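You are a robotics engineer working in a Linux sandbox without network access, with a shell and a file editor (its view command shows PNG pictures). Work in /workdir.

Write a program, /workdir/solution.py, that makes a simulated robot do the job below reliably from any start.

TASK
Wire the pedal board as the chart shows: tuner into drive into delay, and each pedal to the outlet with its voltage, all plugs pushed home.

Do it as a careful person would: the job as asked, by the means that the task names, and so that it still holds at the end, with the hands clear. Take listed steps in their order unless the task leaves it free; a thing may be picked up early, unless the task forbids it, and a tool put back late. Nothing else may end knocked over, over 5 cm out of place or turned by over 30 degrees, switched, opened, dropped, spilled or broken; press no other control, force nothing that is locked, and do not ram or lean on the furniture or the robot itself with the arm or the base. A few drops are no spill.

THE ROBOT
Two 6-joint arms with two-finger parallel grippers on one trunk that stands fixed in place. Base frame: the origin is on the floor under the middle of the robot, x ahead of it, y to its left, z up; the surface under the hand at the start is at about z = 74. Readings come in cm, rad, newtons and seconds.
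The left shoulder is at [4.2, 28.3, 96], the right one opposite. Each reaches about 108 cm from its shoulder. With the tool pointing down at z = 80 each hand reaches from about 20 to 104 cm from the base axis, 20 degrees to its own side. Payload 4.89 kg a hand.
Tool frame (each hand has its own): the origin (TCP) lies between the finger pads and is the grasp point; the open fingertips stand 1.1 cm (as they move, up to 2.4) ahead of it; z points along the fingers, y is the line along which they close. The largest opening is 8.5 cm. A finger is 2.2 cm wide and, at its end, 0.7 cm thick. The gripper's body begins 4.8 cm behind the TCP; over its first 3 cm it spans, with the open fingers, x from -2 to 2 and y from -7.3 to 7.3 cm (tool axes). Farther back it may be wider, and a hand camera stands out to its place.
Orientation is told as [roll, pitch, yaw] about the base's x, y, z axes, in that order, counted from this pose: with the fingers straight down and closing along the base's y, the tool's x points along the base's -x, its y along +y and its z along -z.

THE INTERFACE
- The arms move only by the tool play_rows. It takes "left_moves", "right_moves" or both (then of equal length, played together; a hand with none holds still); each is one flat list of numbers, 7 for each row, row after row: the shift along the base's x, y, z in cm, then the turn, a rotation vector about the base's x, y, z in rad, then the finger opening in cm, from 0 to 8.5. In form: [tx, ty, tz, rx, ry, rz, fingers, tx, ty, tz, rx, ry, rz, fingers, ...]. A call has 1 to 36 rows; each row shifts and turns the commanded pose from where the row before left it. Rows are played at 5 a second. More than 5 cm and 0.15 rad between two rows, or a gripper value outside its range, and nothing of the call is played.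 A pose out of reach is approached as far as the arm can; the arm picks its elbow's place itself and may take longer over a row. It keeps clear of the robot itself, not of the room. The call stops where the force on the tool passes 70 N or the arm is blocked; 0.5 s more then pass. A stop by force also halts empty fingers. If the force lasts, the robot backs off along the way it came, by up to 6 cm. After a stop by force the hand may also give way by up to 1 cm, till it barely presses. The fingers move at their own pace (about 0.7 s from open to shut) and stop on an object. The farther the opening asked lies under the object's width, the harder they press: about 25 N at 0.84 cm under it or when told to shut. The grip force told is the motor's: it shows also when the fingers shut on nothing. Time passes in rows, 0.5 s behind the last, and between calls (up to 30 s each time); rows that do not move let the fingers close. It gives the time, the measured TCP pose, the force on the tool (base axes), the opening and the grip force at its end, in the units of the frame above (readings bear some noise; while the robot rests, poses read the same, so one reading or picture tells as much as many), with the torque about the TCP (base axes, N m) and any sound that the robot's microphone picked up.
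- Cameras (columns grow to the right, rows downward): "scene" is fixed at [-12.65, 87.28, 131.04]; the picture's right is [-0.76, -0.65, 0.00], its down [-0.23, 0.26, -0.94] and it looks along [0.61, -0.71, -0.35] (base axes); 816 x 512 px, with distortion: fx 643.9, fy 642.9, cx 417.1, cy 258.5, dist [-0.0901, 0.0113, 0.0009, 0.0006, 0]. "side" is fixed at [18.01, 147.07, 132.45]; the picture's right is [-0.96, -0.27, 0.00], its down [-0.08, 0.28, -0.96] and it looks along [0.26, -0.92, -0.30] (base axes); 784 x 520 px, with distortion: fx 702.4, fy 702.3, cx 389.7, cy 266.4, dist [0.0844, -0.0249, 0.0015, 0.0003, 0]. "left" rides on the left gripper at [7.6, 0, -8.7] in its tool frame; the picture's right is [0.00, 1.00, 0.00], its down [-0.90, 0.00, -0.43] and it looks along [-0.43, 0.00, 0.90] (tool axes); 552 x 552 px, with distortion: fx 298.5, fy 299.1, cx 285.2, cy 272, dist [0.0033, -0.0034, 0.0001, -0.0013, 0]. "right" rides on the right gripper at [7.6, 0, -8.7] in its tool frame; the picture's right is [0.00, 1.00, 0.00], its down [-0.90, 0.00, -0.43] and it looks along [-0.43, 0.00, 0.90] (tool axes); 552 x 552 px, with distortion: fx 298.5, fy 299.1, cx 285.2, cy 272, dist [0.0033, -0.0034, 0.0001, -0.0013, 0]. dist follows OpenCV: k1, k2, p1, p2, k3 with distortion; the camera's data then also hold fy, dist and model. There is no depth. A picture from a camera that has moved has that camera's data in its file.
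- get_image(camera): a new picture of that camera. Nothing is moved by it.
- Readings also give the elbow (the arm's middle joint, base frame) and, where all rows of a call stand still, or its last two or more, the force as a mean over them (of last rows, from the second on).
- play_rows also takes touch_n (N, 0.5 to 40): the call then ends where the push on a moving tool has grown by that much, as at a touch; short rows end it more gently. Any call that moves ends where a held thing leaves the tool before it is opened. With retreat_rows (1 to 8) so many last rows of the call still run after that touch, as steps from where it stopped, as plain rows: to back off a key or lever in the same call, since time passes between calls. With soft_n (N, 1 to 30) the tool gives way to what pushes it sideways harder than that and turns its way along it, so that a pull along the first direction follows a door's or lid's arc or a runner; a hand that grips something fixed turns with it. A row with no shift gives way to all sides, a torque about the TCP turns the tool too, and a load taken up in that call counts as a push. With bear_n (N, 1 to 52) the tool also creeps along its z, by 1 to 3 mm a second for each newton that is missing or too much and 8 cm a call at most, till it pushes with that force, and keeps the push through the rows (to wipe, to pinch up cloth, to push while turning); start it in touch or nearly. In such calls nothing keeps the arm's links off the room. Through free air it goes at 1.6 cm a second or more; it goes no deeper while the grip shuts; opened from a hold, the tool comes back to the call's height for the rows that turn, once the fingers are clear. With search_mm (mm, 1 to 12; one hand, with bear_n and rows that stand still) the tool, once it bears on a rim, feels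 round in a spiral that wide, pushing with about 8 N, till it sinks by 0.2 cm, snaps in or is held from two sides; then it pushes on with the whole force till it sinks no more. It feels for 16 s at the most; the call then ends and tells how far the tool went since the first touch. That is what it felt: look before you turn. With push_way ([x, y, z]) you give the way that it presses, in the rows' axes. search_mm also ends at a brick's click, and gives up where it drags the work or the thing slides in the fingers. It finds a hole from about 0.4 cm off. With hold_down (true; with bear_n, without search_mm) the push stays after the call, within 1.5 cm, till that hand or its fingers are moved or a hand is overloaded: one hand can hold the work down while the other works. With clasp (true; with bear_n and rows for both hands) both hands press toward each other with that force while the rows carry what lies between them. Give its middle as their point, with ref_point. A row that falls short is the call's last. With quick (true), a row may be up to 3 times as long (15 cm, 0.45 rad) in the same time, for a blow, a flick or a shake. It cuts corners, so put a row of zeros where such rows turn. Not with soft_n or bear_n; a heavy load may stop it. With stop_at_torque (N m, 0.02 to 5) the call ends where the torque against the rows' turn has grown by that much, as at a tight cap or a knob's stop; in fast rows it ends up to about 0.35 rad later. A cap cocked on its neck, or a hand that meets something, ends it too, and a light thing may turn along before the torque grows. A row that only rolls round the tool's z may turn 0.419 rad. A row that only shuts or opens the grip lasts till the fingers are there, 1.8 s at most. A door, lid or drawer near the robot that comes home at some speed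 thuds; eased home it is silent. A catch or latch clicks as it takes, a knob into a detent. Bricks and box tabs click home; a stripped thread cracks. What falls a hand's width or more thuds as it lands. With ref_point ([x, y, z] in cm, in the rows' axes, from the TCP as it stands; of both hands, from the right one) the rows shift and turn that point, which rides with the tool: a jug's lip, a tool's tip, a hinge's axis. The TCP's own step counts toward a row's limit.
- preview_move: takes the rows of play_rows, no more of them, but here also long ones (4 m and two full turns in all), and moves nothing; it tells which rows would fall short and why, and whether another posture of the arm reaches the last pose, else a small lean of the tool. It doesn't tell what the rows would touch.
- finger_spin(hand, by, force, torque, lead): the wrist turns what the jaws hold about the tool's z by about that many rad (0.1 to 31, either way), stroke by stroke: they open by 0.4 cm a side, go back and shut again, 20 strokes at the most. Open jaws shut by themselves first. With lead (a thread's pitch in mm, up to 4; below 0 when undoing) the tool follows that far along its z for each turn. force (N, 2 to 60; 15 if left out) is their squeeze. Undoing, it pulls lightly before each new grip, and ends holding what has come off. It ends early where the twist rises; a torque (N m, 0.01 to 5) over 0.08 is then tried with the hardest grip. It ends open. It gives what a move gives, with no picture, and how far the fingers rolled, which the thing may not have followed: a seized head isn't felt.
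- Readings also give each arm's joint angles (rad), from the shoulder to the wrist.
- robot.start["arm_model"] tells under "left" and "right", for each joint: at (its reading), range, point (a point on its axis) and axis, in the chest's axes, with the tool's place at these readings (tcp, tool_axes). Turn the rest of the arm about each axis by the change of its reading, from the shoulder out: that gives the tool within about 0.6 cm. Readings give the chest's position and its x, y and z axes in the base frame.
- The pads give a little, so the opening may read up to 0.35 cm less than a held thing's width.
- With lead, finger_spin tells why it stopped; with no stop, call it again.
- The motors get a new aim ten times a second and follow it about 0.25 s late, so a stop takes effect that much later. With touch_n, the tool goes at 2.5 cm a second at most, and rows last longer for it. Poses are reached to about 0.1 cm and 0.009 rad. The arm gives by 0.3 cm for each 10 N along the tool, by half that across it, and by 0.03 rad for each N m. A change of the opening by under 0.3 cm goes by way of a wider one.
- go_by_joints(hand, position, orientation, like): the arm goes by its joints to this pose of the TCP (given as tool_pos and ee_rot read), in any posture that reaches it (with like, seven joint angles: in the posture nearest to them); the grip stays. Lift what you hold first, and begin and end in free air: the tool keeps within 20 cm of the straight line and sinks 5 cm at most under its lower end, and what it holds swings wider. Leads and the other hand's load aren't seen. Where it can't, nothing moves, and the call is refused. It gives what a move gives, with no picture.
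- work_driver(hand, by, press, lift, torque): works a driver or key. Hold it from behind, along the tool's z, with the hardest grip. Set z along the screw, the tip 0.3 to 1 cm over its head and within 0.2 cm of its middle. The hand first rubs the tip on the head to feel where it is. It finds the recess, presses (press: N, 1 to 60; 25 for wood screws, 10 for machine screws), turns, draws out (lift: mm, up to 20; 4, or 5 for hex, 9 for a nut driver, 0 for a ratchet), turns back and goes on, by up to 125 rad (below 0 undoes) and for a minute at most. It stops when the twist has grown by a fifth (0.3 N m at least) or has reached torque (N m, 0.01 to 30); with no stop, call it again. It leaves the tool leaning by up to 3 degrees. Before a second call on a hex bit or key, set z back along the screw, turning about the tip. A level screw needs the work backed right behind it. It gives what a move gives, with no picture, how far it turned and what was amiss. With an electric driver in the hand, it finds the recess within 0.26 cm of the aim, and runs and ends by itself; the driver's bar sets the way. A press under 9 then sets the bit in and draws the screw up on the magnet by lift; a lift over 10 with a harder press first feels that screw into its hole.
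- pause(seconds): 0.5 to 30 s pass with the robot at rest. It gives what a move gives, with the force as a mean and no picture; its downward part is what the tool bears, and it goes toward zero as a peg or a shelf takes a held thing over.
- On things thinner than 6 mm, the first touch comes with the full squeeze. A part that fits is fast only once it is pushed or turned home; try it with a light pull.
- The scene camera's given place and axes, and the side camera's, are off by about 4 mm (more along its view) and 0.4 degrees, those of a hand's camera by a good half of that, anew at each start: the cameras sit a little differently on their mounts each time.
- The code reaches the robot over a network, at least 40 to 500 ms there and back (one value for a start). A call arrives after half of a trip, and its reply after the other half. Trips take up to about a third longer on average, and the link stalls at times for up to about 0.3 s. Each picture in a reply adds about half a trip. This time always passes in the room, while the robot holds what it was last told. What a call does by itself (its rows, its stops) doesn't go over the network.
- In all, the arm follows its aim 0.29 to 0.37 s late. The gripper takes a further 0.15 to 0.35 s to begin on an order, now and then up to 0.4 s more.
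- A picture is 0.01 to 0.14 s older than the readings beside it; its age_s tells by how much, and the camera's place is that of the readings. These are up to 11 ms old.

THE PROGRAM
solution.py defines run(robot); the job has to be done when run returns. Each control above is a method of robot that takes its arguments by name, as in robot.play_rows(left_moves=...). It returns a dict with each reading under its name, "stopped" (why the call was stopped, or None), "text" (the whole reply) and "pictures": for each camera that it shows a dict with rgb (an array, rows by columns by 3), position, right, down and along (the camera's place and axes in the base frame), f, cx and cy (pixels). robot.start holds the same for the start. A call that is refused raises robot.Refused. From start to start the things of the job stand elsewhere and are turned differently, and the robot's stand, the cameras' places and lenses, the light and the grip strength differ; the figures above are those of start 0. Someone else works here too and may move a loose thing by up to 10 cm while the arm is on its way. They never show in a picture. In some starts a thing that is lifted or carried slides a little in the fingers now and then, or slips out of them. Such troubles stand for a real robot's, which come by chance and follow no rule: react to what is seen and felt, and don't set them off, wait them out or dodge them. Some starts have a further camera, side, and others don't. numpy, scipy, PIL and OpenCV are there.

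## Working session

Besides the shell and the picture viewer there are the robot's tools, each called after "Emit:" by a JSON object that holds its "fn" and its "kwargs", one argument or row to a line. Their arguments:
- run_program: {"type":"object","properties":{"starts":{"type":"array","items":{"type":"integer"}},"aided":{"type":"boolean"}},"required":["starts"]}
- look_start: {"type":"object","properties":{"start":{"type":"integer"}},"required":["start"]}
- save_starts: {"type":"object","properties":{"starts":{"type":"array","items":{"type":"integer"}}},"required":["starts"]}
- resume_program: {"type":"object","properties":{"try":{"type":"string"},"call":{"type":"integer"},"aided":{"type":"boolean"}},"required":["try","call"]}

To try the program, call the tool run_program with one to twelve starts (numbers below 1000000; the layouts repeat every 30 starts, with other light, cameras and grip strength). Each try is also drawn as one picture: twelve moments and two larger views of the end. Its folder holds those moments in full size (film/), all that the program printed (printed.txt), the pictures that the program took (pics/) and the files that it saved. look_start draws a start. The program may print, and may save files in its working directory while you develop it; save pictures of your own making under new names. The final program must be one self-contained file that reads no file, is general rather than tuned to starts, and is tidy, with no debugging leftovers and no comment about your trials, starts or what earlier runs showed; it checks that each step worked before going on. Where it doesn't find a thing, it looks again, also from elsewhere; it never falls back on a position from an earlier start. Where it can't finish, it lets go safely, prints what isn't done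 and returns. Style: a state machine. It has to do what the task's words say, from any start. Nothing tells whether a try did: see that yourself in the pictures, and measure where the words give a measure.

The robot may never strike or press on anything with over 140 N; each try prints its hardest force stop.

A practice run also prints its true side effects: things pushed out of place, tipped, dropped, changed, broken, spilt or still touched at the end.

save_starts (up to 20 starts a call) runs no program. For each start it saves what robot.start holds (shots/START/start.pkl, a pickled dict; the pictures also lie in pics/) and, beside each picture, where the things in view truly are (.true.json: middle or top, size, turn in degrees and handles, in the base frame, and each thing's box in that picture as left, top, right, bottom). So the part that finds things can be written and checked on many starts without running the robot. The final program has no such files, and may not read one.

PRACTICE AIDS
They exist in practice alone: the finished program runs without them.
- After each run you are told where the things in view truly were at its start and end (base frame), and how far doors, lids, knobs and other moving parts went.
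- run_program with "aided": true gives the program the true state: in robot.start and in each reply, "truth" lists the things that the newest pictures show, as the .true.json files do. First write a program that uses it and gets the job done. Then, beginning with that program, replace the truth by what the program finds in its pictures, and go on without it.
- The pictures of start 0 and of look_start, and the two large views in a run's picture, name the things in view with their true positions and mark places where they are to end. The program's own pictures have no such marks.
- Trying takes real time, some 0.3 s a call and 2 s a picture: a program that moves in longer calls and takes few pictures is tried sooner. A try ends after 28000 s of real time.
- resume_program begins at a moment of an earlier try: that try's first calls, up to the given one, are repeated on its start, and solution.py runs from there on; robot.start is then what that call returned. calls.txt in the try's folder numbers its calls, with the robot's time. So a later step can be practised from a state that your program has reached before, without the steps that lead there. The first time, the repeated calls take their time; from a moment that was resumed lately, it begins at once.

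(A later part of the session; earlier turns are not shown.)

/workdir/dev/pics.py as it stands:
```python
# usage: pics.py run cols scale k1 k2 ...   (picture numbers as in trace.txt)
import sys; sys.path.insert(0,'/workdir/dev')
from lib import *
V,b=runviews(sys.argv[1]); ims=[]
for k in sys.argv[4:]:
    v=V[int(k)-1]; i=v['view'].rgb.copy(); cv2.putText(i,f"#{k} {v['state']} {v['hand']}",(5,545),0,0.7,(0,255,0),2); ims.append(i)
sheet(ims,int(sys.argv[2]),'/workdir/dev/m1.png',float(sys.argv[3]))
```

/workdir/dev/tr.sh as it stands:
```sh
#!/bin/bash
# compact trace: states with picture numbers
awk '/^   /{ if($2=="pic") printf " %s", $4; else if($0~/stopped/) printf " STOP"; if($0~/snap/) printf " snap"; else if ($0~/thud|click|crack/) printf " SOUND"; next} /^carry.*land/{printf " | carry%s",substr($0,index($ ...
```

```bash
cd /workdir && for s in 132 133 138 143; do echo "== $s"; ls -la --time-style=full-iso runs/024_start$s/trace.txt; ls runs/024_start$s/pics | wc -l; tail -3 runs/024_start$s/trace.txt | cut -c1-200; done; ps aux | head -20
```

```text
== 132
-rw-r--r-- 1 agent agent 9404 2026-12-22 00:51:06.136204088 +0000 runs/024_start132/trace.txt
68
grasp t=325.3 supply 18V black [ 66.1 -24.9] yaw -1.19 sc 1.05 sure 3.9
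   121 r [65.22, -23.41, 82.95] -1.19 F[0.15, 0.11, -0.52] w1.82  
   122 r [65.63, -23.35, 76.49] -1.19 F[-0.02, -0.02, -0.04] w1.82  
== 133
-rw-r--r-- 1 agent agent 9604 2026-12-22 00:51:03.968372288 +0000 runs/024_start133/trace.txt
72
   124 pic right #31 
inspect t=326.6 supply 12V black [ 81.5 -26.1] yaw -0.44 sc 1.01 sure 1.0
   125 r [81.69, -26.37, 86.88] -0.44 F[0.1, 0.1, 0.4] w8.48  
== 138
-rw-r--r-- 1 agent agent 9681 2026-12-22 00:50:57.726900786 +0000 runs/024_start138/trace.txt
70
   125 r [70.48, -31.88, 76.48] -0.12 F[0.18, -0.04, -0.22] w1.82  
   126 r [70.48, -31.88, 76.49] -0.12 F[-0.5, -0.1, 0.7] w1.17  
   127 r [70.48, -31.88, 76.49] -0.12 F[-0.1, 0.0, 0.3] w1.17  
== 143
-rw-r--r-- 1 agent agent 10632 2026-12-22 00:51:02.054990196 +0000 runs/024_start143/trace.txt
78
   144 r [76.85, -25.33, 76.62] -0.46 F[0.1, -0.6, -0.3] w0.65  
set_down t=293.2 delay in blue [ 75.5 -24.7] yaw -0.45 sc 0.95 sure 4.4
   145 r [76.89, -25.4, 81.94] -0.46 F[-0.7, -0.4, -0.2] w0.65  
USER       PID %CPU %MEM    VSZ   RSS TTY      STAT START   TIME COMMAND
root         1  0.5  0.3  68132 13968 ?        S<Ll Dec21   2:48 /process_api --firecracker-init --addr 0.0.0.0:2024 --max-ws-buffer-size 32768 --block-local-connections --log-vsock-port 5002 --control-vsock-port 5001 --listen-vsock-port 2024 --tcp-readiness-only --auth-required
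root         2  0.0  0.0      0     0 ?        S    Dec21   0:00 [kthreadd]
root         3  0.0  0.0      0     0 ?        S    Dec21   0:00 [pool_workqueue_release]
root         4  0.0  0.0      0     0 ?        I<   Dec21   0:00 [kworker/R-rcu_gp]
root         5  0.0  0.0      0     0 ?        I<   Dec21   0:00 [kworker/R-sync_wq]
root         6  0.0  0.0      0     0 ?        I<   Dec21   0:00 [kworker/R-kvfree_rcu_reclaim]
root         7  0.0  0.0      0     0 ?        I<   Dec21   0:00 [kworker/R-slub_flushwq]
root         8  0.0  0.0      0     0 ?        I<   Dec21   0:00 [kworker/R-netns]
root        10  0.0  0.0      0     0 ?        I<   Dec21   0:00 [kworker/0:0H-events_highpri]
root        13  0.0  0.0      0     0 ?        I<   Dec21   0:00 [kworker/R-mm_percpu_wq]
root        14  0.0  0.0      0     0 ?        S    Dec21   0:00 [ksoftirqd/0]
root        15  0.0  0.0      0     0 ?        R    Dec21   0:03 [rcu_preempt]
root        16  0.0  0.0      0     0 ?        S    Dec21   0:00 [rcu_exp_par_gp_kthread_worker/0]
root        17  0.0  0.0      0     0 ?        S    Dec21   0:00 [rcu_exp_gp_kthread_worker]
root        18  0.0  0.0      0     0 ?        S    Dec21   0:00 [migration/0]
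root        19  0.0  0.0      0     0 ?        I<   Dec21   0:00 [kworker/R-vmap_drain]
root        20  0.0  0.0      0     0 ?        I<   Dec21   0:00 [kworker/R-vmap_drain_helpers]
root        21  0.0  0.0      0     0 ?        S    Dec21   0:00 [cpuhp/0]
root        22  0.0  0.0      0     0 ?        S    Dec21   0:00 [cpuhp/1]
```

Emit:
{"fn": "run_program", "kwargs": {
  "starts": [162,163,164,165,166,167,168,169,170,171,172,173]
}}

```text
start 162: the program ran to its end; ended at 595 s after 212 calls; force stops 0; side effects: none; picture: runs/025_start162/film.png
truly, at the start (base frame, cm): red patch lead middle [54.3, 18.0, 74.3]; jack plug middle [67.0, 16.9, 74.7], turned -117.0 degrees; jack plug middle [62.7, 8.3, 74.7], turned -117.0 degrees; blue patch lead middle [56.3, -14.0, 74.8]; jack plug middle [68.8, -11.5, 74.7], turned -101.0 degrees; jack plug middle [67.0, -20.8, 74.7], turned -101.0 degrees; power lead middle [61.8, 20.2, 74.7]; power plug middle [67.0, 30.8, 74.6], turned -51.0 degrees; power plug middle [73.0, 23.4, 74.6], turned -51.0 degrees; power lead middle [58.6, -8.4, 74.2]; power plug middle [70.4, -6.7, 74.6], turned -105.0 degrees; power plug middle [67.9, -15.9, 74.6], turned -105.0 degrees; power lead middle [47.1, -20.5, 74.0]; power plug middle [59.0, -20.2, 74.6], turned -112.0 degrees; power plug middle [55.4, -29.0, 74.6], turned -112.0 degrees
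truly, at the end (base frame, cm): red patch lead middle [64.0, 9.8, 75.8]; jack plug middle [75.7, 13.0, 77.4], turned -90.0 degrees; jack plug middle [75.7, 6.8, 77.4], turned -90.0 degrees; blue patch lead middle [64.9, -9.0, 75.9]; jack plug middle [75.7, 0.8, 77.4], turned -90.0 degrees; jack plug middle [75.7, -18.8, 77.4], turned -90.0 degrees; power lead middle [65.6, 5.7, 76.5]; power plug middle [75.1, -6.0, 77.4], turned -90.0 degrees; power plug middle [75.1, 16.0, 77.4], turned -90.0 degrees; power lead middle [64.7, -3.9, 75.6]; power plug middle [75.1, 3.8, 77.4], turned -90.0 degrees; power plug middle [75.1, -12.0, 77.4], turned -90.0 degrees; power lead middle [64.5, -15.1, 75.7]; power plug middle [75.1, -9.0, 77.4], turned -90.0 degrees; power plug middle [75.1, -21.8, 77.4], turned -90.0 degrees
All ten plugs are home.
594.6 {'pluck': 1, 'set_down': 1, 'lay_out': 3}

start 163: the program ran to its end; ended at 538 s after 199 calls; force stops 0; side effects: none; picture: runs/025_start163/film.png
truly, at the start (base frame, cm): red patch lead middle [66.0, 17.1, 74.4]; jack plug middle [78.2, 20.8, 74.7], turned -95.0 degrees; jack plug middle [77.4, 11.2, 74.7], turned -95.0 degrees; blue patch lead middle [62.9, -16.2, 74.4]; jack plug middle [73.9, -9.7, 74.7], turned -81.0 degrees; jack plug middle [75.3, -19.1, 74.7], turned -82.0 degrees; power lead middle [66.6, 33.4, 74.2]; power plug middle [77.4, 38.1, 74.6], turned -90.0 degrees; power plug middle [77.4, 28.5, 74.6], turned -90.0 degrees; power lead middle [65.6, 9.6, 74.2]; power plug middle [76.4, 14.5, 74.6], turned -89.0 degrees; power plug middle [76.5, 4.9, 74.6], turned -89.0 degrees; power lead middle [68.2, -25.2, 74.2]; power plug middle [80.1, -25.5, 74.6], turned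 -115.0 degrees; power plug middle [75.9, -34.2, 74.6], turned -115.0 degrees
truly, at the end (base frame, cm): red patch lead middle [74.0, 14.8, 75.7]; jack plug middle [85.7, 18.0, 77.4], turned -90.0 degrees; jack plug middle [85.7, 11.8, 77.4], turned -90.0 degrees; blue patch lead middle [74.9, -3.9, 75.7]; jack plug middle [85.7, 5.8, 77.4], turned -90.0 degrees; jack plug middle [85.7, -13.8, 77.4], turned -90.0 degrees; power lead middle [75.4, 9.9, 76.3]; power plug middle [85.1, 21.0, 77.4], turned -90.0 degrees; power plug middle [85.1, -1.0, 77.4], turned -90.0 degrees; power lead middle [74.7, 1.1, 75.6]; power plug middle [85.1, 8.8, 77.4], turned -90.0 degrees; power plug middle [85.1, -7.0, 77.4], turned -90.0 degrees; power lead middle [74.5, -10.1, 75.7]; power plug middle [85.1, -4.0, 77.4], turned -90.0 degrees; power plug middle [85.1, -16.8, 77.4], turned -90.0 degrees
All ten plugs are home.
538.1 {'lay_out': 3}

start 164: the program ran to its end; ended at 643 s after 223 calls; force stops 0; side effects: none; picture: runs/025_start164/film.png
truly, at the start (base frame, cm): red patch lead middle [53.5, 6.8, 74.4]; jack plug middle [65.7, 10.6, 74.7], turned -95.0 degrees; jack plug middle [64.9, 1.1, 74.7], turned -95.0 degrees; blue patch lead middle [62.2, -17.2, 74.3]; jack plug middle [71.7, -8.6, 74.7], turned -70.0 degrees; jack plug middle [75.0, -17.7, 74.7], turned -70.0 degrees; power lead middle [65.0, 35.2, 74.2]; power plug middle [76.9, 35.4, 74.6], turned -113.0 degrees; power plug middle [73.2, 26.5, 74.6], turned -113.0 degrees; power lead middle [58.1, 2.5, 74.2]; power plug middle [69.2, 6.6, 74.6], turned -93.0 degrees; power plug middle [68.7, -3.0, 74.6], turned -93.0 degrees; power lead middle [59.6, -31.7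, 74.2]; power plug middle [70.3, -26.6, 74.6], turned -89.0 degrees; power plug middle [70.5, -36.2, 74.6], turned -89.0 degrees
truly, at the end (base frame, cm): red patch lead middle [69.0, 14.9, 75.7]; jack plug middle [80.7, 18.0, 77.4], turned -90.0 degrees; jack plug middle [80.7, 11.8, 77.4], turned -90.0 degrees; blue patch lead middle [69.8, -3.9, 76.0]; jack plug middle [80.7, 5.8, 77.4], turned -90.0 degrees; jack plug middle [80.7, -13.8, 77.4], turned -91.0 degrees; power lead middle [70.4, 9.8, 76.3]; power plug middle [80.1, 21.0, 77.4], turned -90.0 degrees; power plug middle [80.1, -1.0, 77.4], turned -90.0 degrees; power lead middle [70.2, 1.6, 75.6]; power plug middle [80.1, -7.0, 77.4], turned -90.0 degrees; power plug middle [80.1, 8.8, 77.4], turned -90.0 degrees; power lead middle [69.5, -10.0, 75.8]; power plug middle [80.1, -4.0, 77.4], turned -90.0 degrees; power plug middle [80.1, -16.8, 77.4], turned -90.0 degrees
All ten plugs are home.
642.6 {'pluck': 1, 'set_down': 1, 'lay_out': 4, 'put_back': 1}

start 165: the program ran to its end; ended at 784 s after 248 calls; force stops 0; side effects: none; picture: runs/025_start165/film.png
truly, at the start (base frame, cm): red patch lead middle [46.3, 15.0, 74.4]; jack plug middle [56.7, 21.2, 74.7], turned -85.0 degrees; jack plug middle [59.3, 11.9, 74.7], turned -82.0 degrees; blue patch lead middle [43.3, -19.9, 74.3]; jack plug middle [51.5, -10.1, 74.7], turned -62.0 degrees; jack plug middle [56.1, -18.5, 74.7], turned -62.0 degrees; power lead middle [52.6, 40.1, 74.2]; power plug middle [64.4, 39.5, 74.6], turned -116.0 degrees; power plug middle [60.2, 31.0, 74.6], turned -116.0 degrees; power lead middle [47.5, 13.2, 74.2]; power plug middle [59.1, 17.0, 74.6], turned -96.0 degrees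; power plug middle [57.5, 7.3, 74.6], turned -88.0 degrees; power lead middle [54.4, -27.6, 74.2]; power plug middle [66.3, -26.9, 74.6], turned -110.0 degrees; power plug middle [62.9, -35.9, 74.6], turned -110.0 degrees
truly, at the end (base frame, cm): red patch lead middle [54.0, 14.7, 75.7]; jack plug middle [65.7, 18.0, 77.4], turned -89.0 degrees; jack plug middle [65.7, 11.8, 77.4], turned -90.0 degrees; blue patch lead middle [54.9, -4.0, 75.6]; jack plug middle [65.7, 5.8, 77.4], turned -90.0 degrees; jack plug middle [65.7, -13.8, 77.4], turned -91.0 degrees; power lead middle [55.4, 9.8, 76.4]; power plug middle [65.1, 21.0, 77.5], turned -89.0 degrees; power plug middle [65.1, -1.0, 77.4], turned -90.0 degrees; power lead middle [54.7, 0.4, 75.9]; power plug middle [65.1, -7.0, 77.4], turned 90.0 degrees; power plug middle [65.1, 8.8, 77.4], turned -90.0 degrees; power lead middle [54.5, -10.3, 75.9]; power plug middle [65.1, -16.8, 77.4], turned 90.0 degrees; power plug middle [65.1, -4.0, 77.4], turned 90.0 degrees
All ten plugs are home.
783.9 {'regrip': 3, 'set_down': 3, 'lay_out': 5}

start 166: the program ran to its end; ended at 665 s after 257 calls; force stops 0; side effects: none; picture: runs/025_start166/film.png
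truly, at the start (base frame, cm): red patch lead middle [44.9, 18.5, 74.3]; jack plug middle [57.6, 19.9, 74.7], turned -106.0 degrees; jack plug middle [55.0, 10.6, 74.7], turned -106.0 degrees; blue patch lead middle [52.6, -9.3, 74.3]; jack plug middle [65.3, -8.4, 74.7], turned -108.0 degrees; jack plug middle [62.4, -17.5, 74.7], turned -108.0 degrees; power lead middle [63.8, 36.5, 74.2]; power plug middle [72.7, 44.4, 74.6], turned -72.0 degrees; power plug middle [75.6, 35.3, 74.6], turned -72.0 degrees; power lead middle [56.0, 0.9, 74.2]; power plug middle [66.8, 5.9, 74.6], turned -89.0 degrees; power plug middle [66.9, -3.7, 74.6], turned -89.0 degrees; power lead middle [58.6, -30.6, 74.2]; power plug middle [69.9, -26.9, 74.6], turned -96.0 degrees; power plug middle [68.9, -36.5, 74.6], turned -96.0 degrees; wiring chart middle [98.1, 8.7, 87.3], turned -95.0 degrees
truly, at the end (base frame, cm): red patch lead middle [59.0, 14.8, 75.8]; jack plug middle [70.7, 18.0, 77.4], turned -90.0 degrees; jack plug middle [70.7, 11.8, 77.4], turned -90.0 degrees; blue patch lead middle [59.9, -3.9, 75.7]; jack plug middle [70.7, 5.8, 77.4], turned -90.0 degrees; jack plug middle [70.7, -13.8, 77.4], turned -90.0 degrees; power lead middle [60.4, 9.9, 76.4]; power plug middle [70.1, 21.0, 77.4], turned -90.0 degrees; power plug middle [70.1, -1.0, 77.4], turned -90.0 degrees; power lead middle [59.7, 0.3, 75.9]; power plug middle [70.1, -7.0, 77.4], turned 90.0 degrees; power plug middle [70.1, 8.8, 77.4], turned -90.0 degrees; power lead middle [59.5, -10.9, 76.4]; power plug middle [70.1, -16.8, 77.4], turned 90.0 degrees; power plug middle [70.1, -4.0, 77.4], turned -90.0 degrees
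All ten plugs are home.
664.5 {'regrip': 1, 'set_down': 1, 'lay_out': 3, 'verify': 4, 'press': 2}

start 167: the program ran to its end; ended at 656 s after 238 calls; force stops 0; side effects: none; picture: runs/025_start167/film.png
truly, at the start (base frame, cm): red patch lead middle [57.5, 6.3, 74.2]; jack plug middle [68.9, 12.0, 74.7], turned -85.0 degrees; jack plug middle [69.7, 2.5, 74.7], turned -85.0 degrees; blue patch lead middle [64.5, -16.5, 74.3]; jack plug middle [74.3, -8.3, 74.7], turned -72.0 degrees; jack plug middle [77.3, -17.5, 74.7], turned -72.0 degrees; power lead middle [58.1, 27.5, 74.1]; power plug middle [68.2, 33.7, 74.6], turned -82.0 degrees; power plug middle [69.6, 24.4, 74.6], turned -82.0 degrees; power lead middle [68.7, 0.8, 74.2]; power plug middle [76.8, 9.5, 74.6], turned -67.0 degrees; power plug middle [80.6, 0.7, 74.6], turned -67.0 degrees; power lead middle [70.8, -28.9, 74.2]; power plug middle [81.7, -24.1, 74.6], turned -90.0 degrees; power plug middle [81.7, -33.7, 74.6], turned -90.0 degrees
truly, at the end (base frame, cm): red patch lead middle [74.0, 15.0, 75.7]; jack plug middle [85.7, 18.0, 77.4], turned -90.0 degrees; jack plug middle [85.7, 11.8, 77.4], turned -90.0 degrees; blue patch lead middle [74.9, -3.9, 75.7]; jack plug middle [85.7, 5.8, 77.4], turned -90.0 degrees; jack plug middle [85.7, -13.8, 77.4], turned -90.0 degrees; power lead middle [75.4, 9.9, 76.2]; power plug middle [85.1, 21.0, 77.4], turned -90.0 degrees; power plug middle [85.1, -1.0, 77.4], turned -90.0 degrees; power lead middle [74.7, 0.6, 75.6]; power plug middle [85.1, 8.8, 77.4], turned -90.0 degrees; power plug middle [85.1, -7.0, 77.4], turned -89.0 degrees; power lead middle [74.5, -10.1, 75.7]; power plug middle [85.1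, -4.0, 77.4], turned -90.0 degrees; power plug middle [85.1, -16.8, 77.4], turned -90.0 degrees
All ten plugs are home.
655.5 {'lay_out': 4, 'put_back': 1, 'verify': 2, 'press': 1}

start 168: the program ran to its end; ended at 540 s after 196 calls; force stops 0; side effects: none; picture: runs/025_start168/film.png
truly, at the start (base frame, cm): red patch lead middle [60.3, 7.8, 74.3]; jack plug middle [69.7, 16.5, 74.7], turned -69.0 degrees; jack plug middle [73.2, 7.6, 74.7], turned -69.0 degrees; blue patch lead middle [61.0, -17.4, 74.3]; jack plug middle [72.3, -11.5, 74.7], turned -84.0 degrees; jack plug middle [73.3, -21.0, 74.7], turned -84.0 degrees; power lead middle [67.8, 33.2, 74.2]; power plug middle [79.1, 37.1, 74.6], turned -95.0 degrees; power plug middle [78.3, 27.6, 74.6], turned -95.0 degrees; power lead middle [64.1, -2.3, 74.2]; power plug middle [74.7, 3.1, 74.6], turned -87.0 degrees; power plug middle [75.3, -6.5, 74.6], turned -87.0 degrees; power lead middle [59.2, -35.2, 74.2]; power plug middle [70.5, -31.8, 74.6], turned -97.0 degrees; power plug middle [69.3, -41.4, 74.6], turned -97.0 degrees
truly, at the end (base frame, cm): red patch lead middle [69.0, 9.7, 75.7]; jack plug middle [80.7, 13.0, 77.4], turned -90.0 degrees; jack plug middle [80.7, 6.8, 77.4], turned -90.0 degrees; blue patch lead middle [69.9, -8.9, 75.7]; jack plug middle [80.7, 0.8, 77.4], turned -90.0 degrees; jack plug middle [80.7, -18.8, 77.4], turned -90.0 degrees; power lead middle [70.4, 4.9, 76.4]; power plug middle [80.1, 16.0, 77.4], turned -90.0 degrees; power plug middle [80.1, -6.0, 77.4], turned -90.0 degrees; power lead middle [69.7, -4.8, 75.9]; power plug middle [80.1, -12.0, 77.4], turned 90.0 degrees; power plug middle [80.1, 3.8, 77.4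], turned -90.0 degrees; power lead middle [69.5, -15.2, 75.7]; power plug middle [80.1, -9.0, 77.4], turned -90.0 degrees; power plug middle [80.1, -21.8, 77.4], turned -90.0 degrees
All ten plugs are home.
539.6 {'lay_out': 3}

start 169: the program ran to its end; ended at 591 s after 197 calls; force stops 0; side effects: none; picture: runs/025_start169/film.png
truly, at the start (base frame, cm): red patch lead middle [57.3, 0.9, 74.4]; jack plug middle [69.1, 5.8, 74.7], turned -90.0 degrees; jack plug middle [69.1, -3.9, 74.7], turned -90.0 degrees; blue patch lead middle [60.4, -19.2, 74.3]; jack plug middle [71.3, -12.7, 74.7], turned -81.0 degrees; jack plug middle [72.8, -22.2, 74.7], turned -81.0 degrees; power lead middle [73.2, 36.6, 74.2]; power plug middle [84.8, 39.4, 74.6], turned -100.0 degrees; power plug middle [83.1, 29.9, 74.6], turned -100.0 degrees; power lead middle [57.7, -4.3, 74.2]; power plug middle [68.4, 0.6, 74.6], turned -89.0 degrees; power plug middle [68.6, -9.0, 74.6], turned -89.0 degrees; power lead middle [68.7, -43.5, 74.2]; power plug middle [75.5, -33.8, 74.6], turned -58.0 degrees; power plug middle [80.5, -41.9, 74.6], turned -58.0 degrees
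truly, at the end (base frame, cm): red patch lead middle [69.0, 10.1, 75.8]; jack plug middle [80.7, 13.0, 77.4], turned -90.0 degrees; jack plug middle [80.7, 6.8, 77.4], turned -90.0 degrees; blue patch lead middle [69.9, -8.9, 75.7]; jack plug middle [80.7, 0.8, 77.4], turned -90.0 degrees; jack plug middle [80.7, -18.8, 77.4], turned -91.0 degrees; power lead middle [70.5, 5.5, 76.3]; power plug middle [80.1, -6.0, 77.4], turned -90.0 degrees; power plug middle [80.1, 16.0, 77.4], turned 90.0 degrees; power lead middle [69.8, -3.5, 75.5]; power plug middle [80.1, 3.8, 77.4], turned -90.0 degrees; power plug middle [80.1, -12.0, 77.4], turned -90.0 degrees; power lead middle [69.5, -15.2, 75.7]; power plug middle [80.1, -9.0, 77.4], turned -90.0 degrees; power plug middle [80.1, -21.8, 77.4], turned -90.0 degrees
All ten plugs are home.
590.5 {'lay_out': 3}

start 170: the program ran to its end; ended at 546 s after 198 calls; force stops 0; side effects: none; picture: runs/025_start170/film.png
truly, at the start (base frame, cm): red patch lead middle [57.9, 6.9, 74.4]; jack plug middle [69.2, 12.9, 74.7], turned -84.0 degrees; jack plug middle [70.2, 3.4, 74.7], turned -84.0 degrees; blue patch lead middle [59.6, -13.8, 74.3]; jack plug middle [71.7, -9.8, 74.7], turned -94.0 degrees; jack plug middle [71.1, -19.4, 74.7], turned -94.0 degrees; power lead middle [67.3, 39.0, 74.2]; power plug middle [79.1, 38.3, 74.6], turned -117.0 degrees; power plug middle [74.8, 29.8, 74.6], turned -117.0 degrees; power lead middle [60.5, 3.8, 74.2]; power plug middle [71.5, 8.0, 74.6], turned -92.0 degrees; power plug middle [71.1, -1.6, 74.6], turned -92.0 degrees; power lead middle [63.4, -27.3, 74.2]; power plug middle [74.6, -23.3, 74.6], turned -94.0 degrees; power plug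 middle [73.9, -32.9, 74.6], turned -94.0 degrees
truly, at the end (base frame, cm): red patch lead middle [69.0, 15.0, 75.7]; jack plug middle [80.7, 18.0, 77.4], turned -90.0 degrees; jack plug middle [80.7, 11.8, 77.4], turned -90.0 degrees; blue patch lead middle [69.9, -3.9, 75.7]; jack plug middle [80.7, 5.8, 77.4], turned -90.0 degrees; jack plug middle [80.7, -13.8, 77.4], turned -90.0 degrees; power lead middle [70.4, 9.9, 76.4]; power plug middle [80.1, 21.0, 77.4], turned -90.0 degrees; power plug middle [80.1, -1.0, 77.4], turned -90.0 degrees; power lead middle [69.8, 0.0, 75.8]; power plug middle [80.1, -7.0, 77.4], turned 90.0 degrees; power plug middle [80.1, 8.8, 77.4], turned -90.0 degrees; power lead middle [69.5, -10.2, 75.7]; power plug middle [80.1, -4.0, 77.4], turned -90.0 degrees; power plug middle [80.1, -16.8, 77.4], turned -90.0 degrees
All ten plugs are home.
545.8 {'lay_out': 3}

start 171: the program ran to its end; ended at 649 s after 254 calls; force stops 0; side effects: none; picture: runs/025_start171/film.png
truly, at the start (base frame, cm): red patch lead middle [59.5, 7.0, 74.3]; jack plug middle [69.2, 15.3, 74.7], turned -71.0 degrees; jack plug middle [72.3, 6.2, 74.7], turned -71.0 degrees; blue patch lead middle [53.2, -13.0, 74.3]; jack plug middle [62.1, -3.8, 74.7], turned -66.0 degrees; jack plug middle [66.2, -13.2, 74.7], turned -70.0 degrees; power lead middle [64.5, 26.4, 74.2]; power plug middle [71.5, 36.0, 74.6], turned -60.0 degrees; power plug middle [76.3, 27.7, 74.6], turned -60.0 degrees; power lead middle [64.0, -7.0, 74.2]; power plug middle [73.3, 0.4, 74.6], turned -75.0 degrees; power plug middle [75.8, -8.9, 74.6], turned -75.0 degrees; power lead middle [64.3, -32.7, 74.2]; power plug middle [76.1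, -31.3, 74.6], turned -107.0 degrees; power plug middle [73.3, -40.5, 74.6], turned -107.0 degrees
truly, at the end (base frame, cm): red patch lead middle [69.0, 9.8, 75.8]; jack plug middle [80.7, 13.0, 77.4], turned -90.0 degrees; jack plug middle [80.7, 6.8, 77.4], turned -90.0 degrees; blue patch lead middle [69.9, -9.2, 75.7]; jack plug middle [80.7, 0.8, 77.4], turned -90.0 degrees; jack plug middle [80.7, -18.8, 77.4], turned -90.0 degrees; power lead middle [70.4, 4.8, 76.5]; power plug middle [80.1, 16.0, 77.4], turned -90.0 degrees; power plug middle [80.1, -6.0, 77.4], turned -90.0 degrees; power lead middle [69.7, -4.6, 76.0]; power plug middle [80.1, -12.0, 77.4], turned 90.0 degrees; power plug middle [80.1, 3.8, 77.4], turned -90.0 degrees; power lead middle [69.5, -15.2, 75.7]; power plug middle [80.1, -9.0, 77.4], turned -90.0 degrees; power plug middle [80.1, -21.8, 77.4], turned -90.0 degrees
All ten plugs are home.
649.1 {'regrip': 2, 'set_down': 4, 'pluck': 2, 'lay_out': 3}

start 172: the program ran to its end; ended at 593 s after 196 calls; force stops 0; side effects: none; picture: runs/025_start172/film.png
truly, at the start (base frame, cm): red patch lead middle [54.5, 17.7, 74.3]; jack plug middle [67.0, 20.2, 74.7], turned -101.0 degrees; jack plug middle [65.2, 10.8, 74.7], turned -101.0 degrees; blue patch lead middle [58.2, -8.8, 74.4]; jack plug middle [67.2, 1.3, 74.7], turned -71.0 degrees; jack plug middle [70.2, -7.8, 74.7], turned -71.0 degrees; power lead middle [52.7, 33.0, 74.2]; power plug middle [63.8, 37.2, 74.6], turned -93.0 degrees; power plug middle [63.3, 27.6, 74.6], turned -93.0 degrees; power lead middle [54.2, 2.1, 74.2]; power plug middle [65.0, 6.9, 74.6], turned -90.0 degrees; power plug middle [65.0, -2.7,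 74.6], turned -90.0 degrees; power lead middle [45.0, -18.5, 73.6]; power plug middle [54.9, -12.2, 74.6], turned -81.0 degrees; power plug middle [56.4, -21.5, 74.6], turned -81.0 degrees
truly, at the end (base frame, cm): red patch lead middle [64.0, 14.8, 75.7]; jack plug middle [75.7, 18.0, 77.4], turned -90.0 degrees; jack plug middle [75.7, 11.8, 77.4], turned -90.0 degrees; blue patch lead middle [65.0, -5.0, 75.9]; jack plug middle [75.7, 5.8, 77.4], turned -90.0 degrees; jack plug middle [75.7, -13.8, 77.4], turned -90.0 degrees; power lead middle [65.4, 9.8, 76.4]; power plug middle [75.1, 21.0, 77.4], turned -90.0 degrees; power plug middle [75.1, -1.0, 77.4], turned -90.0 degrees; power lead middle [64.8, 1.5, 76.0]; power plug middle [75.1, -7.0, 77.4], turned -90.0 degrees; power plug middle [75.1, 8.8, 77.4], turned 90.0 degrees; power lead middle [64.5, -10.9, 76.2]; power plug middle [75.1, -16.8, 77.4], turned 90.0 degrees; power plug middle [75.1, -4.0, 77.4], turned -90.0 degrees
All ten plugs are home.
592.9 {'lay_out': 3}

start 173: the program ran to its end; ended at 1275 s after 459 calls; force stops 0; side effects: none; picture: runs/025_start173/film.png
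truly, at the start (base frame, cm): red patch lead middle [55.8, 5.1, 74.4]; jack plug middle [66.6, 11.8, 74.7], turned -80.0 degrees; jack plug middle [68.3, 2.4, 74.7], turned -80.0 degrees; blue patch lead middle [53.5, -16.3, 74.3]; jack plug middle [63.7, -8.5, 74.7], turned -74.0 degrees; jack plug middle [66.2, -17.8, 74.7], turned -74.0 degrees; power lead middle [63.3, 9.5, 74.2]; power plug middle [72.6, 16.9, 74.6], turned -75.0 degrees; power plug middle [75.1, 7.6, 74.6], turned -75.0 degrees; power lead middle [64.8, -12.2, 74.2]; power plug middle [74.5, -6.1, 74.6], turned -78.0 degrees; power plug middle [76.6, -15.4, 74.6], turned -78.0 degrees; power lead middle [62.1, -31.7, 74.2]; power plug middle [71.8, -24.8, 74.6], turned -79.0 degrees; power plug middle [73.7, -34.2, 74.6], turned -79.0 degrees
truly, at the end (base frame, cm): red patch lead middle [70.2, 1.9, 75.8]; jack plug middle [80.7, 8.0, 77.4], turned -90.0 degrees; jack plug middle [80.7, 1.8, 77.4], turned -90.0 degrees; blue patch lead middle [69.9, -13.7, 75.6]; jack plug middle [80.7, -4.2, 77.4], turned -90.0 degrees; jack plug middle [80.7, -23.8, 77.4], turned -90.0 degrees; power lead middle [70.5, 0.1, 75.9]; power plug middle [80.1, 11.0, 77.4], turned -90.0 degrees; power plug middle [80.1, -11.0, 77.4], turned -90.0 degrees; power lead middle [70.0, -7.4, 76.1]; power plug middle [80.1, -1.2, 77.3], turned 91.0 degrees; power plug middle [80.1, -14.0, 77.3], turned 92.0 degrees; power lead middle [70.9, -21.9, 76.3]; power plug middle [80.0, -26.8, 77.5], turned -91.0 degrees; power plug middle [80.1, -17.0, 77.4], turned -90.0 degrees
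All ten plugs are home.
1274.5 {'pluck': 4, 'set_down': 4, 'tow': 6, 'lay_out': 5, 'put_back': 2, 'verify': 6, 'press': 3}
```

```bash
cd /workdir; dev/tr.sh 025_start173 | cut -c1-300; for s in 164 167; do dev/tr.sh 025_start$s | grep put_back | cut -c1-200; done; grep -h -B1 -A1 "^put_back" runs/025_start1{64,67,73}/trace.txt | cut -c1-230
```

```text
 | find_board t=0  #1 #2 #3 #4 | find_sockets t=4.9  #5 | measure_sockets t=10.0  #6 #7 #8 #9 #10 #11 #12 #13
choose t=40.1  #14 | inspect  drive in red [69.1 2.6] yaw 0.17 sc 0.94 sure 1.0 #15 | grasp | carry #16 | insert seat -0.10 drop 1.73 snap | release | ## drive in: home
choose t=79.5  #17 | inspect  tuner out red [67.8 13.6] yaw 0.57 sc 0.90 sure 4.9 #18 | grasp | carry #19 | insert seat 0.03 drop 1.79 snap | release | ## tuner out: home
choose t=118.5  #20 | inspect  delay in blue [ 67. -17.5] yaw 0.27 sc 1.01 sure 1.0 #21 | pluck | set_down
choose t=153.0  #22 | inspect  drive out blue [64.5 -8.2] yaw 0.29 sc 0.90 sure 1.0 #23 | pluck | set_down
choose t=185.7  #24 | inspect  drive out blue [71.9 -3.1] yaw 0.06 sc 0.87 sure 1.0 #25 | grasp | carry #26 | insert seat 0.02 drop 1.73 snap | release | ## drive out: home
choose t=221.2  #27 | inspect  delay in blue [ 70. -22.3] yaw -0.59 sc 0.94 sure 4.9 #28 | pluck | set_down STOP
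choose t=252.8  #29 | inspect  delay in blue [ 70. -22.6] yaw -0.50 sc 0.88 sure 4.8 #30 | tow #31
choose t=281.9  #32 | inspect  delay in blue [ 73.9 -23.6] yaw -0.47 sc 0.81 sure 4.4 #33 | pluck | set_down
choose t=312.2  #34 | inspect  delay in blue [ 71.3 -27.5] yaw -0.57 sc 0.85 sure 4.5 #35 | tow #36
choose t=339.9  #37 | inspect  delay in blue [ 71.7 -30.3] yaw -0.73 sc 0.88 sure 4.8 #38 | grasp | carry #39 | insert seat -0.06 drop 2.02 snap | release | ## delay in: home
choose t=380.1  #40 | inspect  drive 18V black [73.9 -7.6] yaw 0.63 sc 1.04 sure 1.0 #41 | grasp | lay_out | carry land [ 70.4 -33.2] #42 | insert seat -0.15 drop 1.85 snap | release | ## drive 18V: home
choose t=476.9  #43 | inspect  supply 18V black [ 70.3 -36.3] yaw -1.51 sc 0.94 sure 1.1 #44 | tow #45
choose t=507.6  #46 | inspect  supply 18V black [ 79.6 -28.7] yaw 0.23 sc 0.98 sure 1.7 #47 | tow #48
choose t=535.7  #49 #50 #51 #52 | inspect  supply 18V black [ 75.2 -30.4] yaw -0.98 sc 0.86 sure 0.6 #53 | tow #54 STOP
choose t=579.3  #55 | inspect  supply 18V black [ 79.5 -28.6] yaw 0.23 sc 1.01 sure 1.4 #56 | grasp | carry #57 | insert seat -0.25 drop 1.88 snap | release | ## supply 18V: home
choose t=621.9  #58 | inspect  delay 12V black [ 74.2 -28.4] yaw -0.97 sc 0.97 sure 1.0 #59 | grasp | lay_out STOP | put_back
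choose t=674.9  #60 | inspect  delay 12V black [ 75.3 -30.1] yaw -0.59 sc 1.00 sure 1.0 #61 | grasp | lay_out STOP | put_back
choose t=727.3  #62 | inspect  delay 12V black [ 71.6 -30.5] yaw -2.08 sc 1.00 sure 1.0 #63 | grasp | lay_out | carry land [ 69.4 -43. ] #64 | insert seat -0.01 drop 1.96 snap | release | ## supply 12V: home
choose t=819.1  | check t=819.1  #65 #66 #67 #68 | verify t=831.5 drive 18V black [81.5 -1.2] yaw -0.00 sc 0.00 sure 1.0 #69 #70 | press t=835.8 drive 18V black [81.5 -1.2] yaw -0.00 sc 0.00 sure 1.0 | release | verify t=853.1 drive 18V black [81.5 -1.2] yaw -0.00 sc 0.00 sure 1.0 #71 #72
choose t=858.9  #73 #74 | inspect  drive 18V black [ 71.1 -44.7] yaw -0.94 sc 0.95 sure 3.6 #75 | grasp | carry #76 | insert seat -0.21 drop 1.90 snap | release | ## drive 18V: home
choose t=919.4  #77 #78 #79 | inspect  delay 12V black [76.7 8.2] yaw 0.27 sc 0.83 sure 1.2 #80 | tow #81 STOP
choose t=965.4  #82 #83 #84 #85 | inspect  delay 12V black [ 68.1 -24.6] yaw -1.93 sc 0.95 sure 1.5 #86 | grasp | carry #87 | insert seat -0.07 drop 1.90 snap | release | ## delay 12V: home
choose t=1021.6  #88 | inspect  tuner 9V black [74.1 17.4] yaw 0.29 sc 1.01 sure 1.0 #89 | grasp | lay_out | carry land [ 58.5 -10.9] #90 | insert seat -0.06 drop 1.93 snap | release | ## tuner 9V: home
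choose t=1124.9  #91 | inspect  supply 9V black [59.5 -9.4] yaw -1.30 sc 1.04 sure 4.8 #92 | grasp | carry #93 | insert seat -0.01 drop 1.86 snap | release | ## supply 9V: home
choose t=1166.9  | check t=1166.9  #94 #95 #96 #97 | verify t=1178.1 supply 12V black [ 81.5 -14. ] yaw -0.00 sc 0.00 sure 1.0 #98 | press t=1182.8 supply 12V black [ 81.5 -14. ] yaw -0.00 sc 0.00 sure 1.0 STOP | release | verify t=1208.2 supply 12V black [ 81.5 -14. ] yaw -0.00 sc 0.00 sure 1.0 #99
choose t=1210.3  | check t=1210.3  #100 #101 #102 #103 | verify t=1223.1 drive 18V black [81.5 -1.2] yaw -0.00 sc 0.00 sure 1.0 #104 #105 | press t=1228.5 drive 18V black [81.4 -1.2] yaw -0.00 sc 0.00 sure 1.0 | release | verify t=1255.0 drive 18V black [81.4 -1.2] yaw -0.00 sc 0.00 sure 1.0 #106 | 
choose t=1258.7  | check t=1258.7  #107 #108 #109 #110 | finish t=1271.1  | ## All ten plugs are home.
choose t=217.6  #26 | inspect  supply 18V black [70.2 -3.1] yaw -0.04 sc 1.03 sure 1.0 #27 | grasp | lay_out STOP | put_back
choose t=435.4  #37 #38 | inspect  supply 9V black [71. 24.6] yaw 0.14 sc 1.02 sure 1.0 #39 | grasp | lay_out STOP SOUND | put_back
   107 r [68.87, -2.95, 88.95] -0.03 F[4.7, -0.1, -4.1] w1.16  stopped in row 8 (right hand): the force on the tool changed by as much as was asked; the commanded pose now lies on the row's line, as far along as the tool got
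put_back t=243.4 drive 18V black [70.2 -3. ] yaw -0.03 sc 1.05 sure 1.0
   108 r [68.77, -2.98, 88.88] -0.03 F[4.4, -0.3, -3.9] w1.16  
--
   167 l [77.37, 32.57, 115.25] -0.00 F[0.3, 0.0, -1.0] w0.0 thud stopped in row 4 (left hand): the held thing left the tool; the commanded pose is now the measured one
put_back t=489.8 supply 9V black [71.1 24.6] yaw 0.15 sc 1.04 sure 1.0
   168 l [77.36, 32.56, 115.26] -0.00 F[-1.2, 1.1, 0.1] w0.0  
--
   248 r [71.23, -26.98, 106.24] -0.39 F[1.3, 3.5, -3.9] w1.15  stopped in row 17 (right hand): the force on the tool changed by as much as was asked; the commanded pose now lies on the row's line, as far along as the tool got
put_back t=655.5 supply 12V black [ 74.3 -28.4] yaw -0.92 sc 1.04 sure 1.0
   249 r [71.23, -26.96, 106.25] -0.38 F[0.6, 3.0, -3.7] w1.15  
--
   262 r [71.4, -28.92, 105.76] -0.27 F[1.9, 5.7, -6.2] w1.15  stopped in row 16 (right hand): the force on the tool changed by as much as was asked; the commanded pose now lies on the row's line, as far along as the tool got
put_back t=708.3 supply 12V black [ 75.3 -30. ] yaw -0.60 sc 1.02 sure 1.0
   263 r [71.46, -28.98, 105.71] -0.27 F[2.3, 5.7, -6.1] w1.15  
```

```bash
cd /workdir && python3 dev/pics.py 025_start173 3 1.0 40 43 46 49 55 58 && cp dev/m1.png dev/m2.png && python3 dev/pics.py 025_start173 3 1.0 60 62 66 73 77 82
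```

```text
(no output)
```

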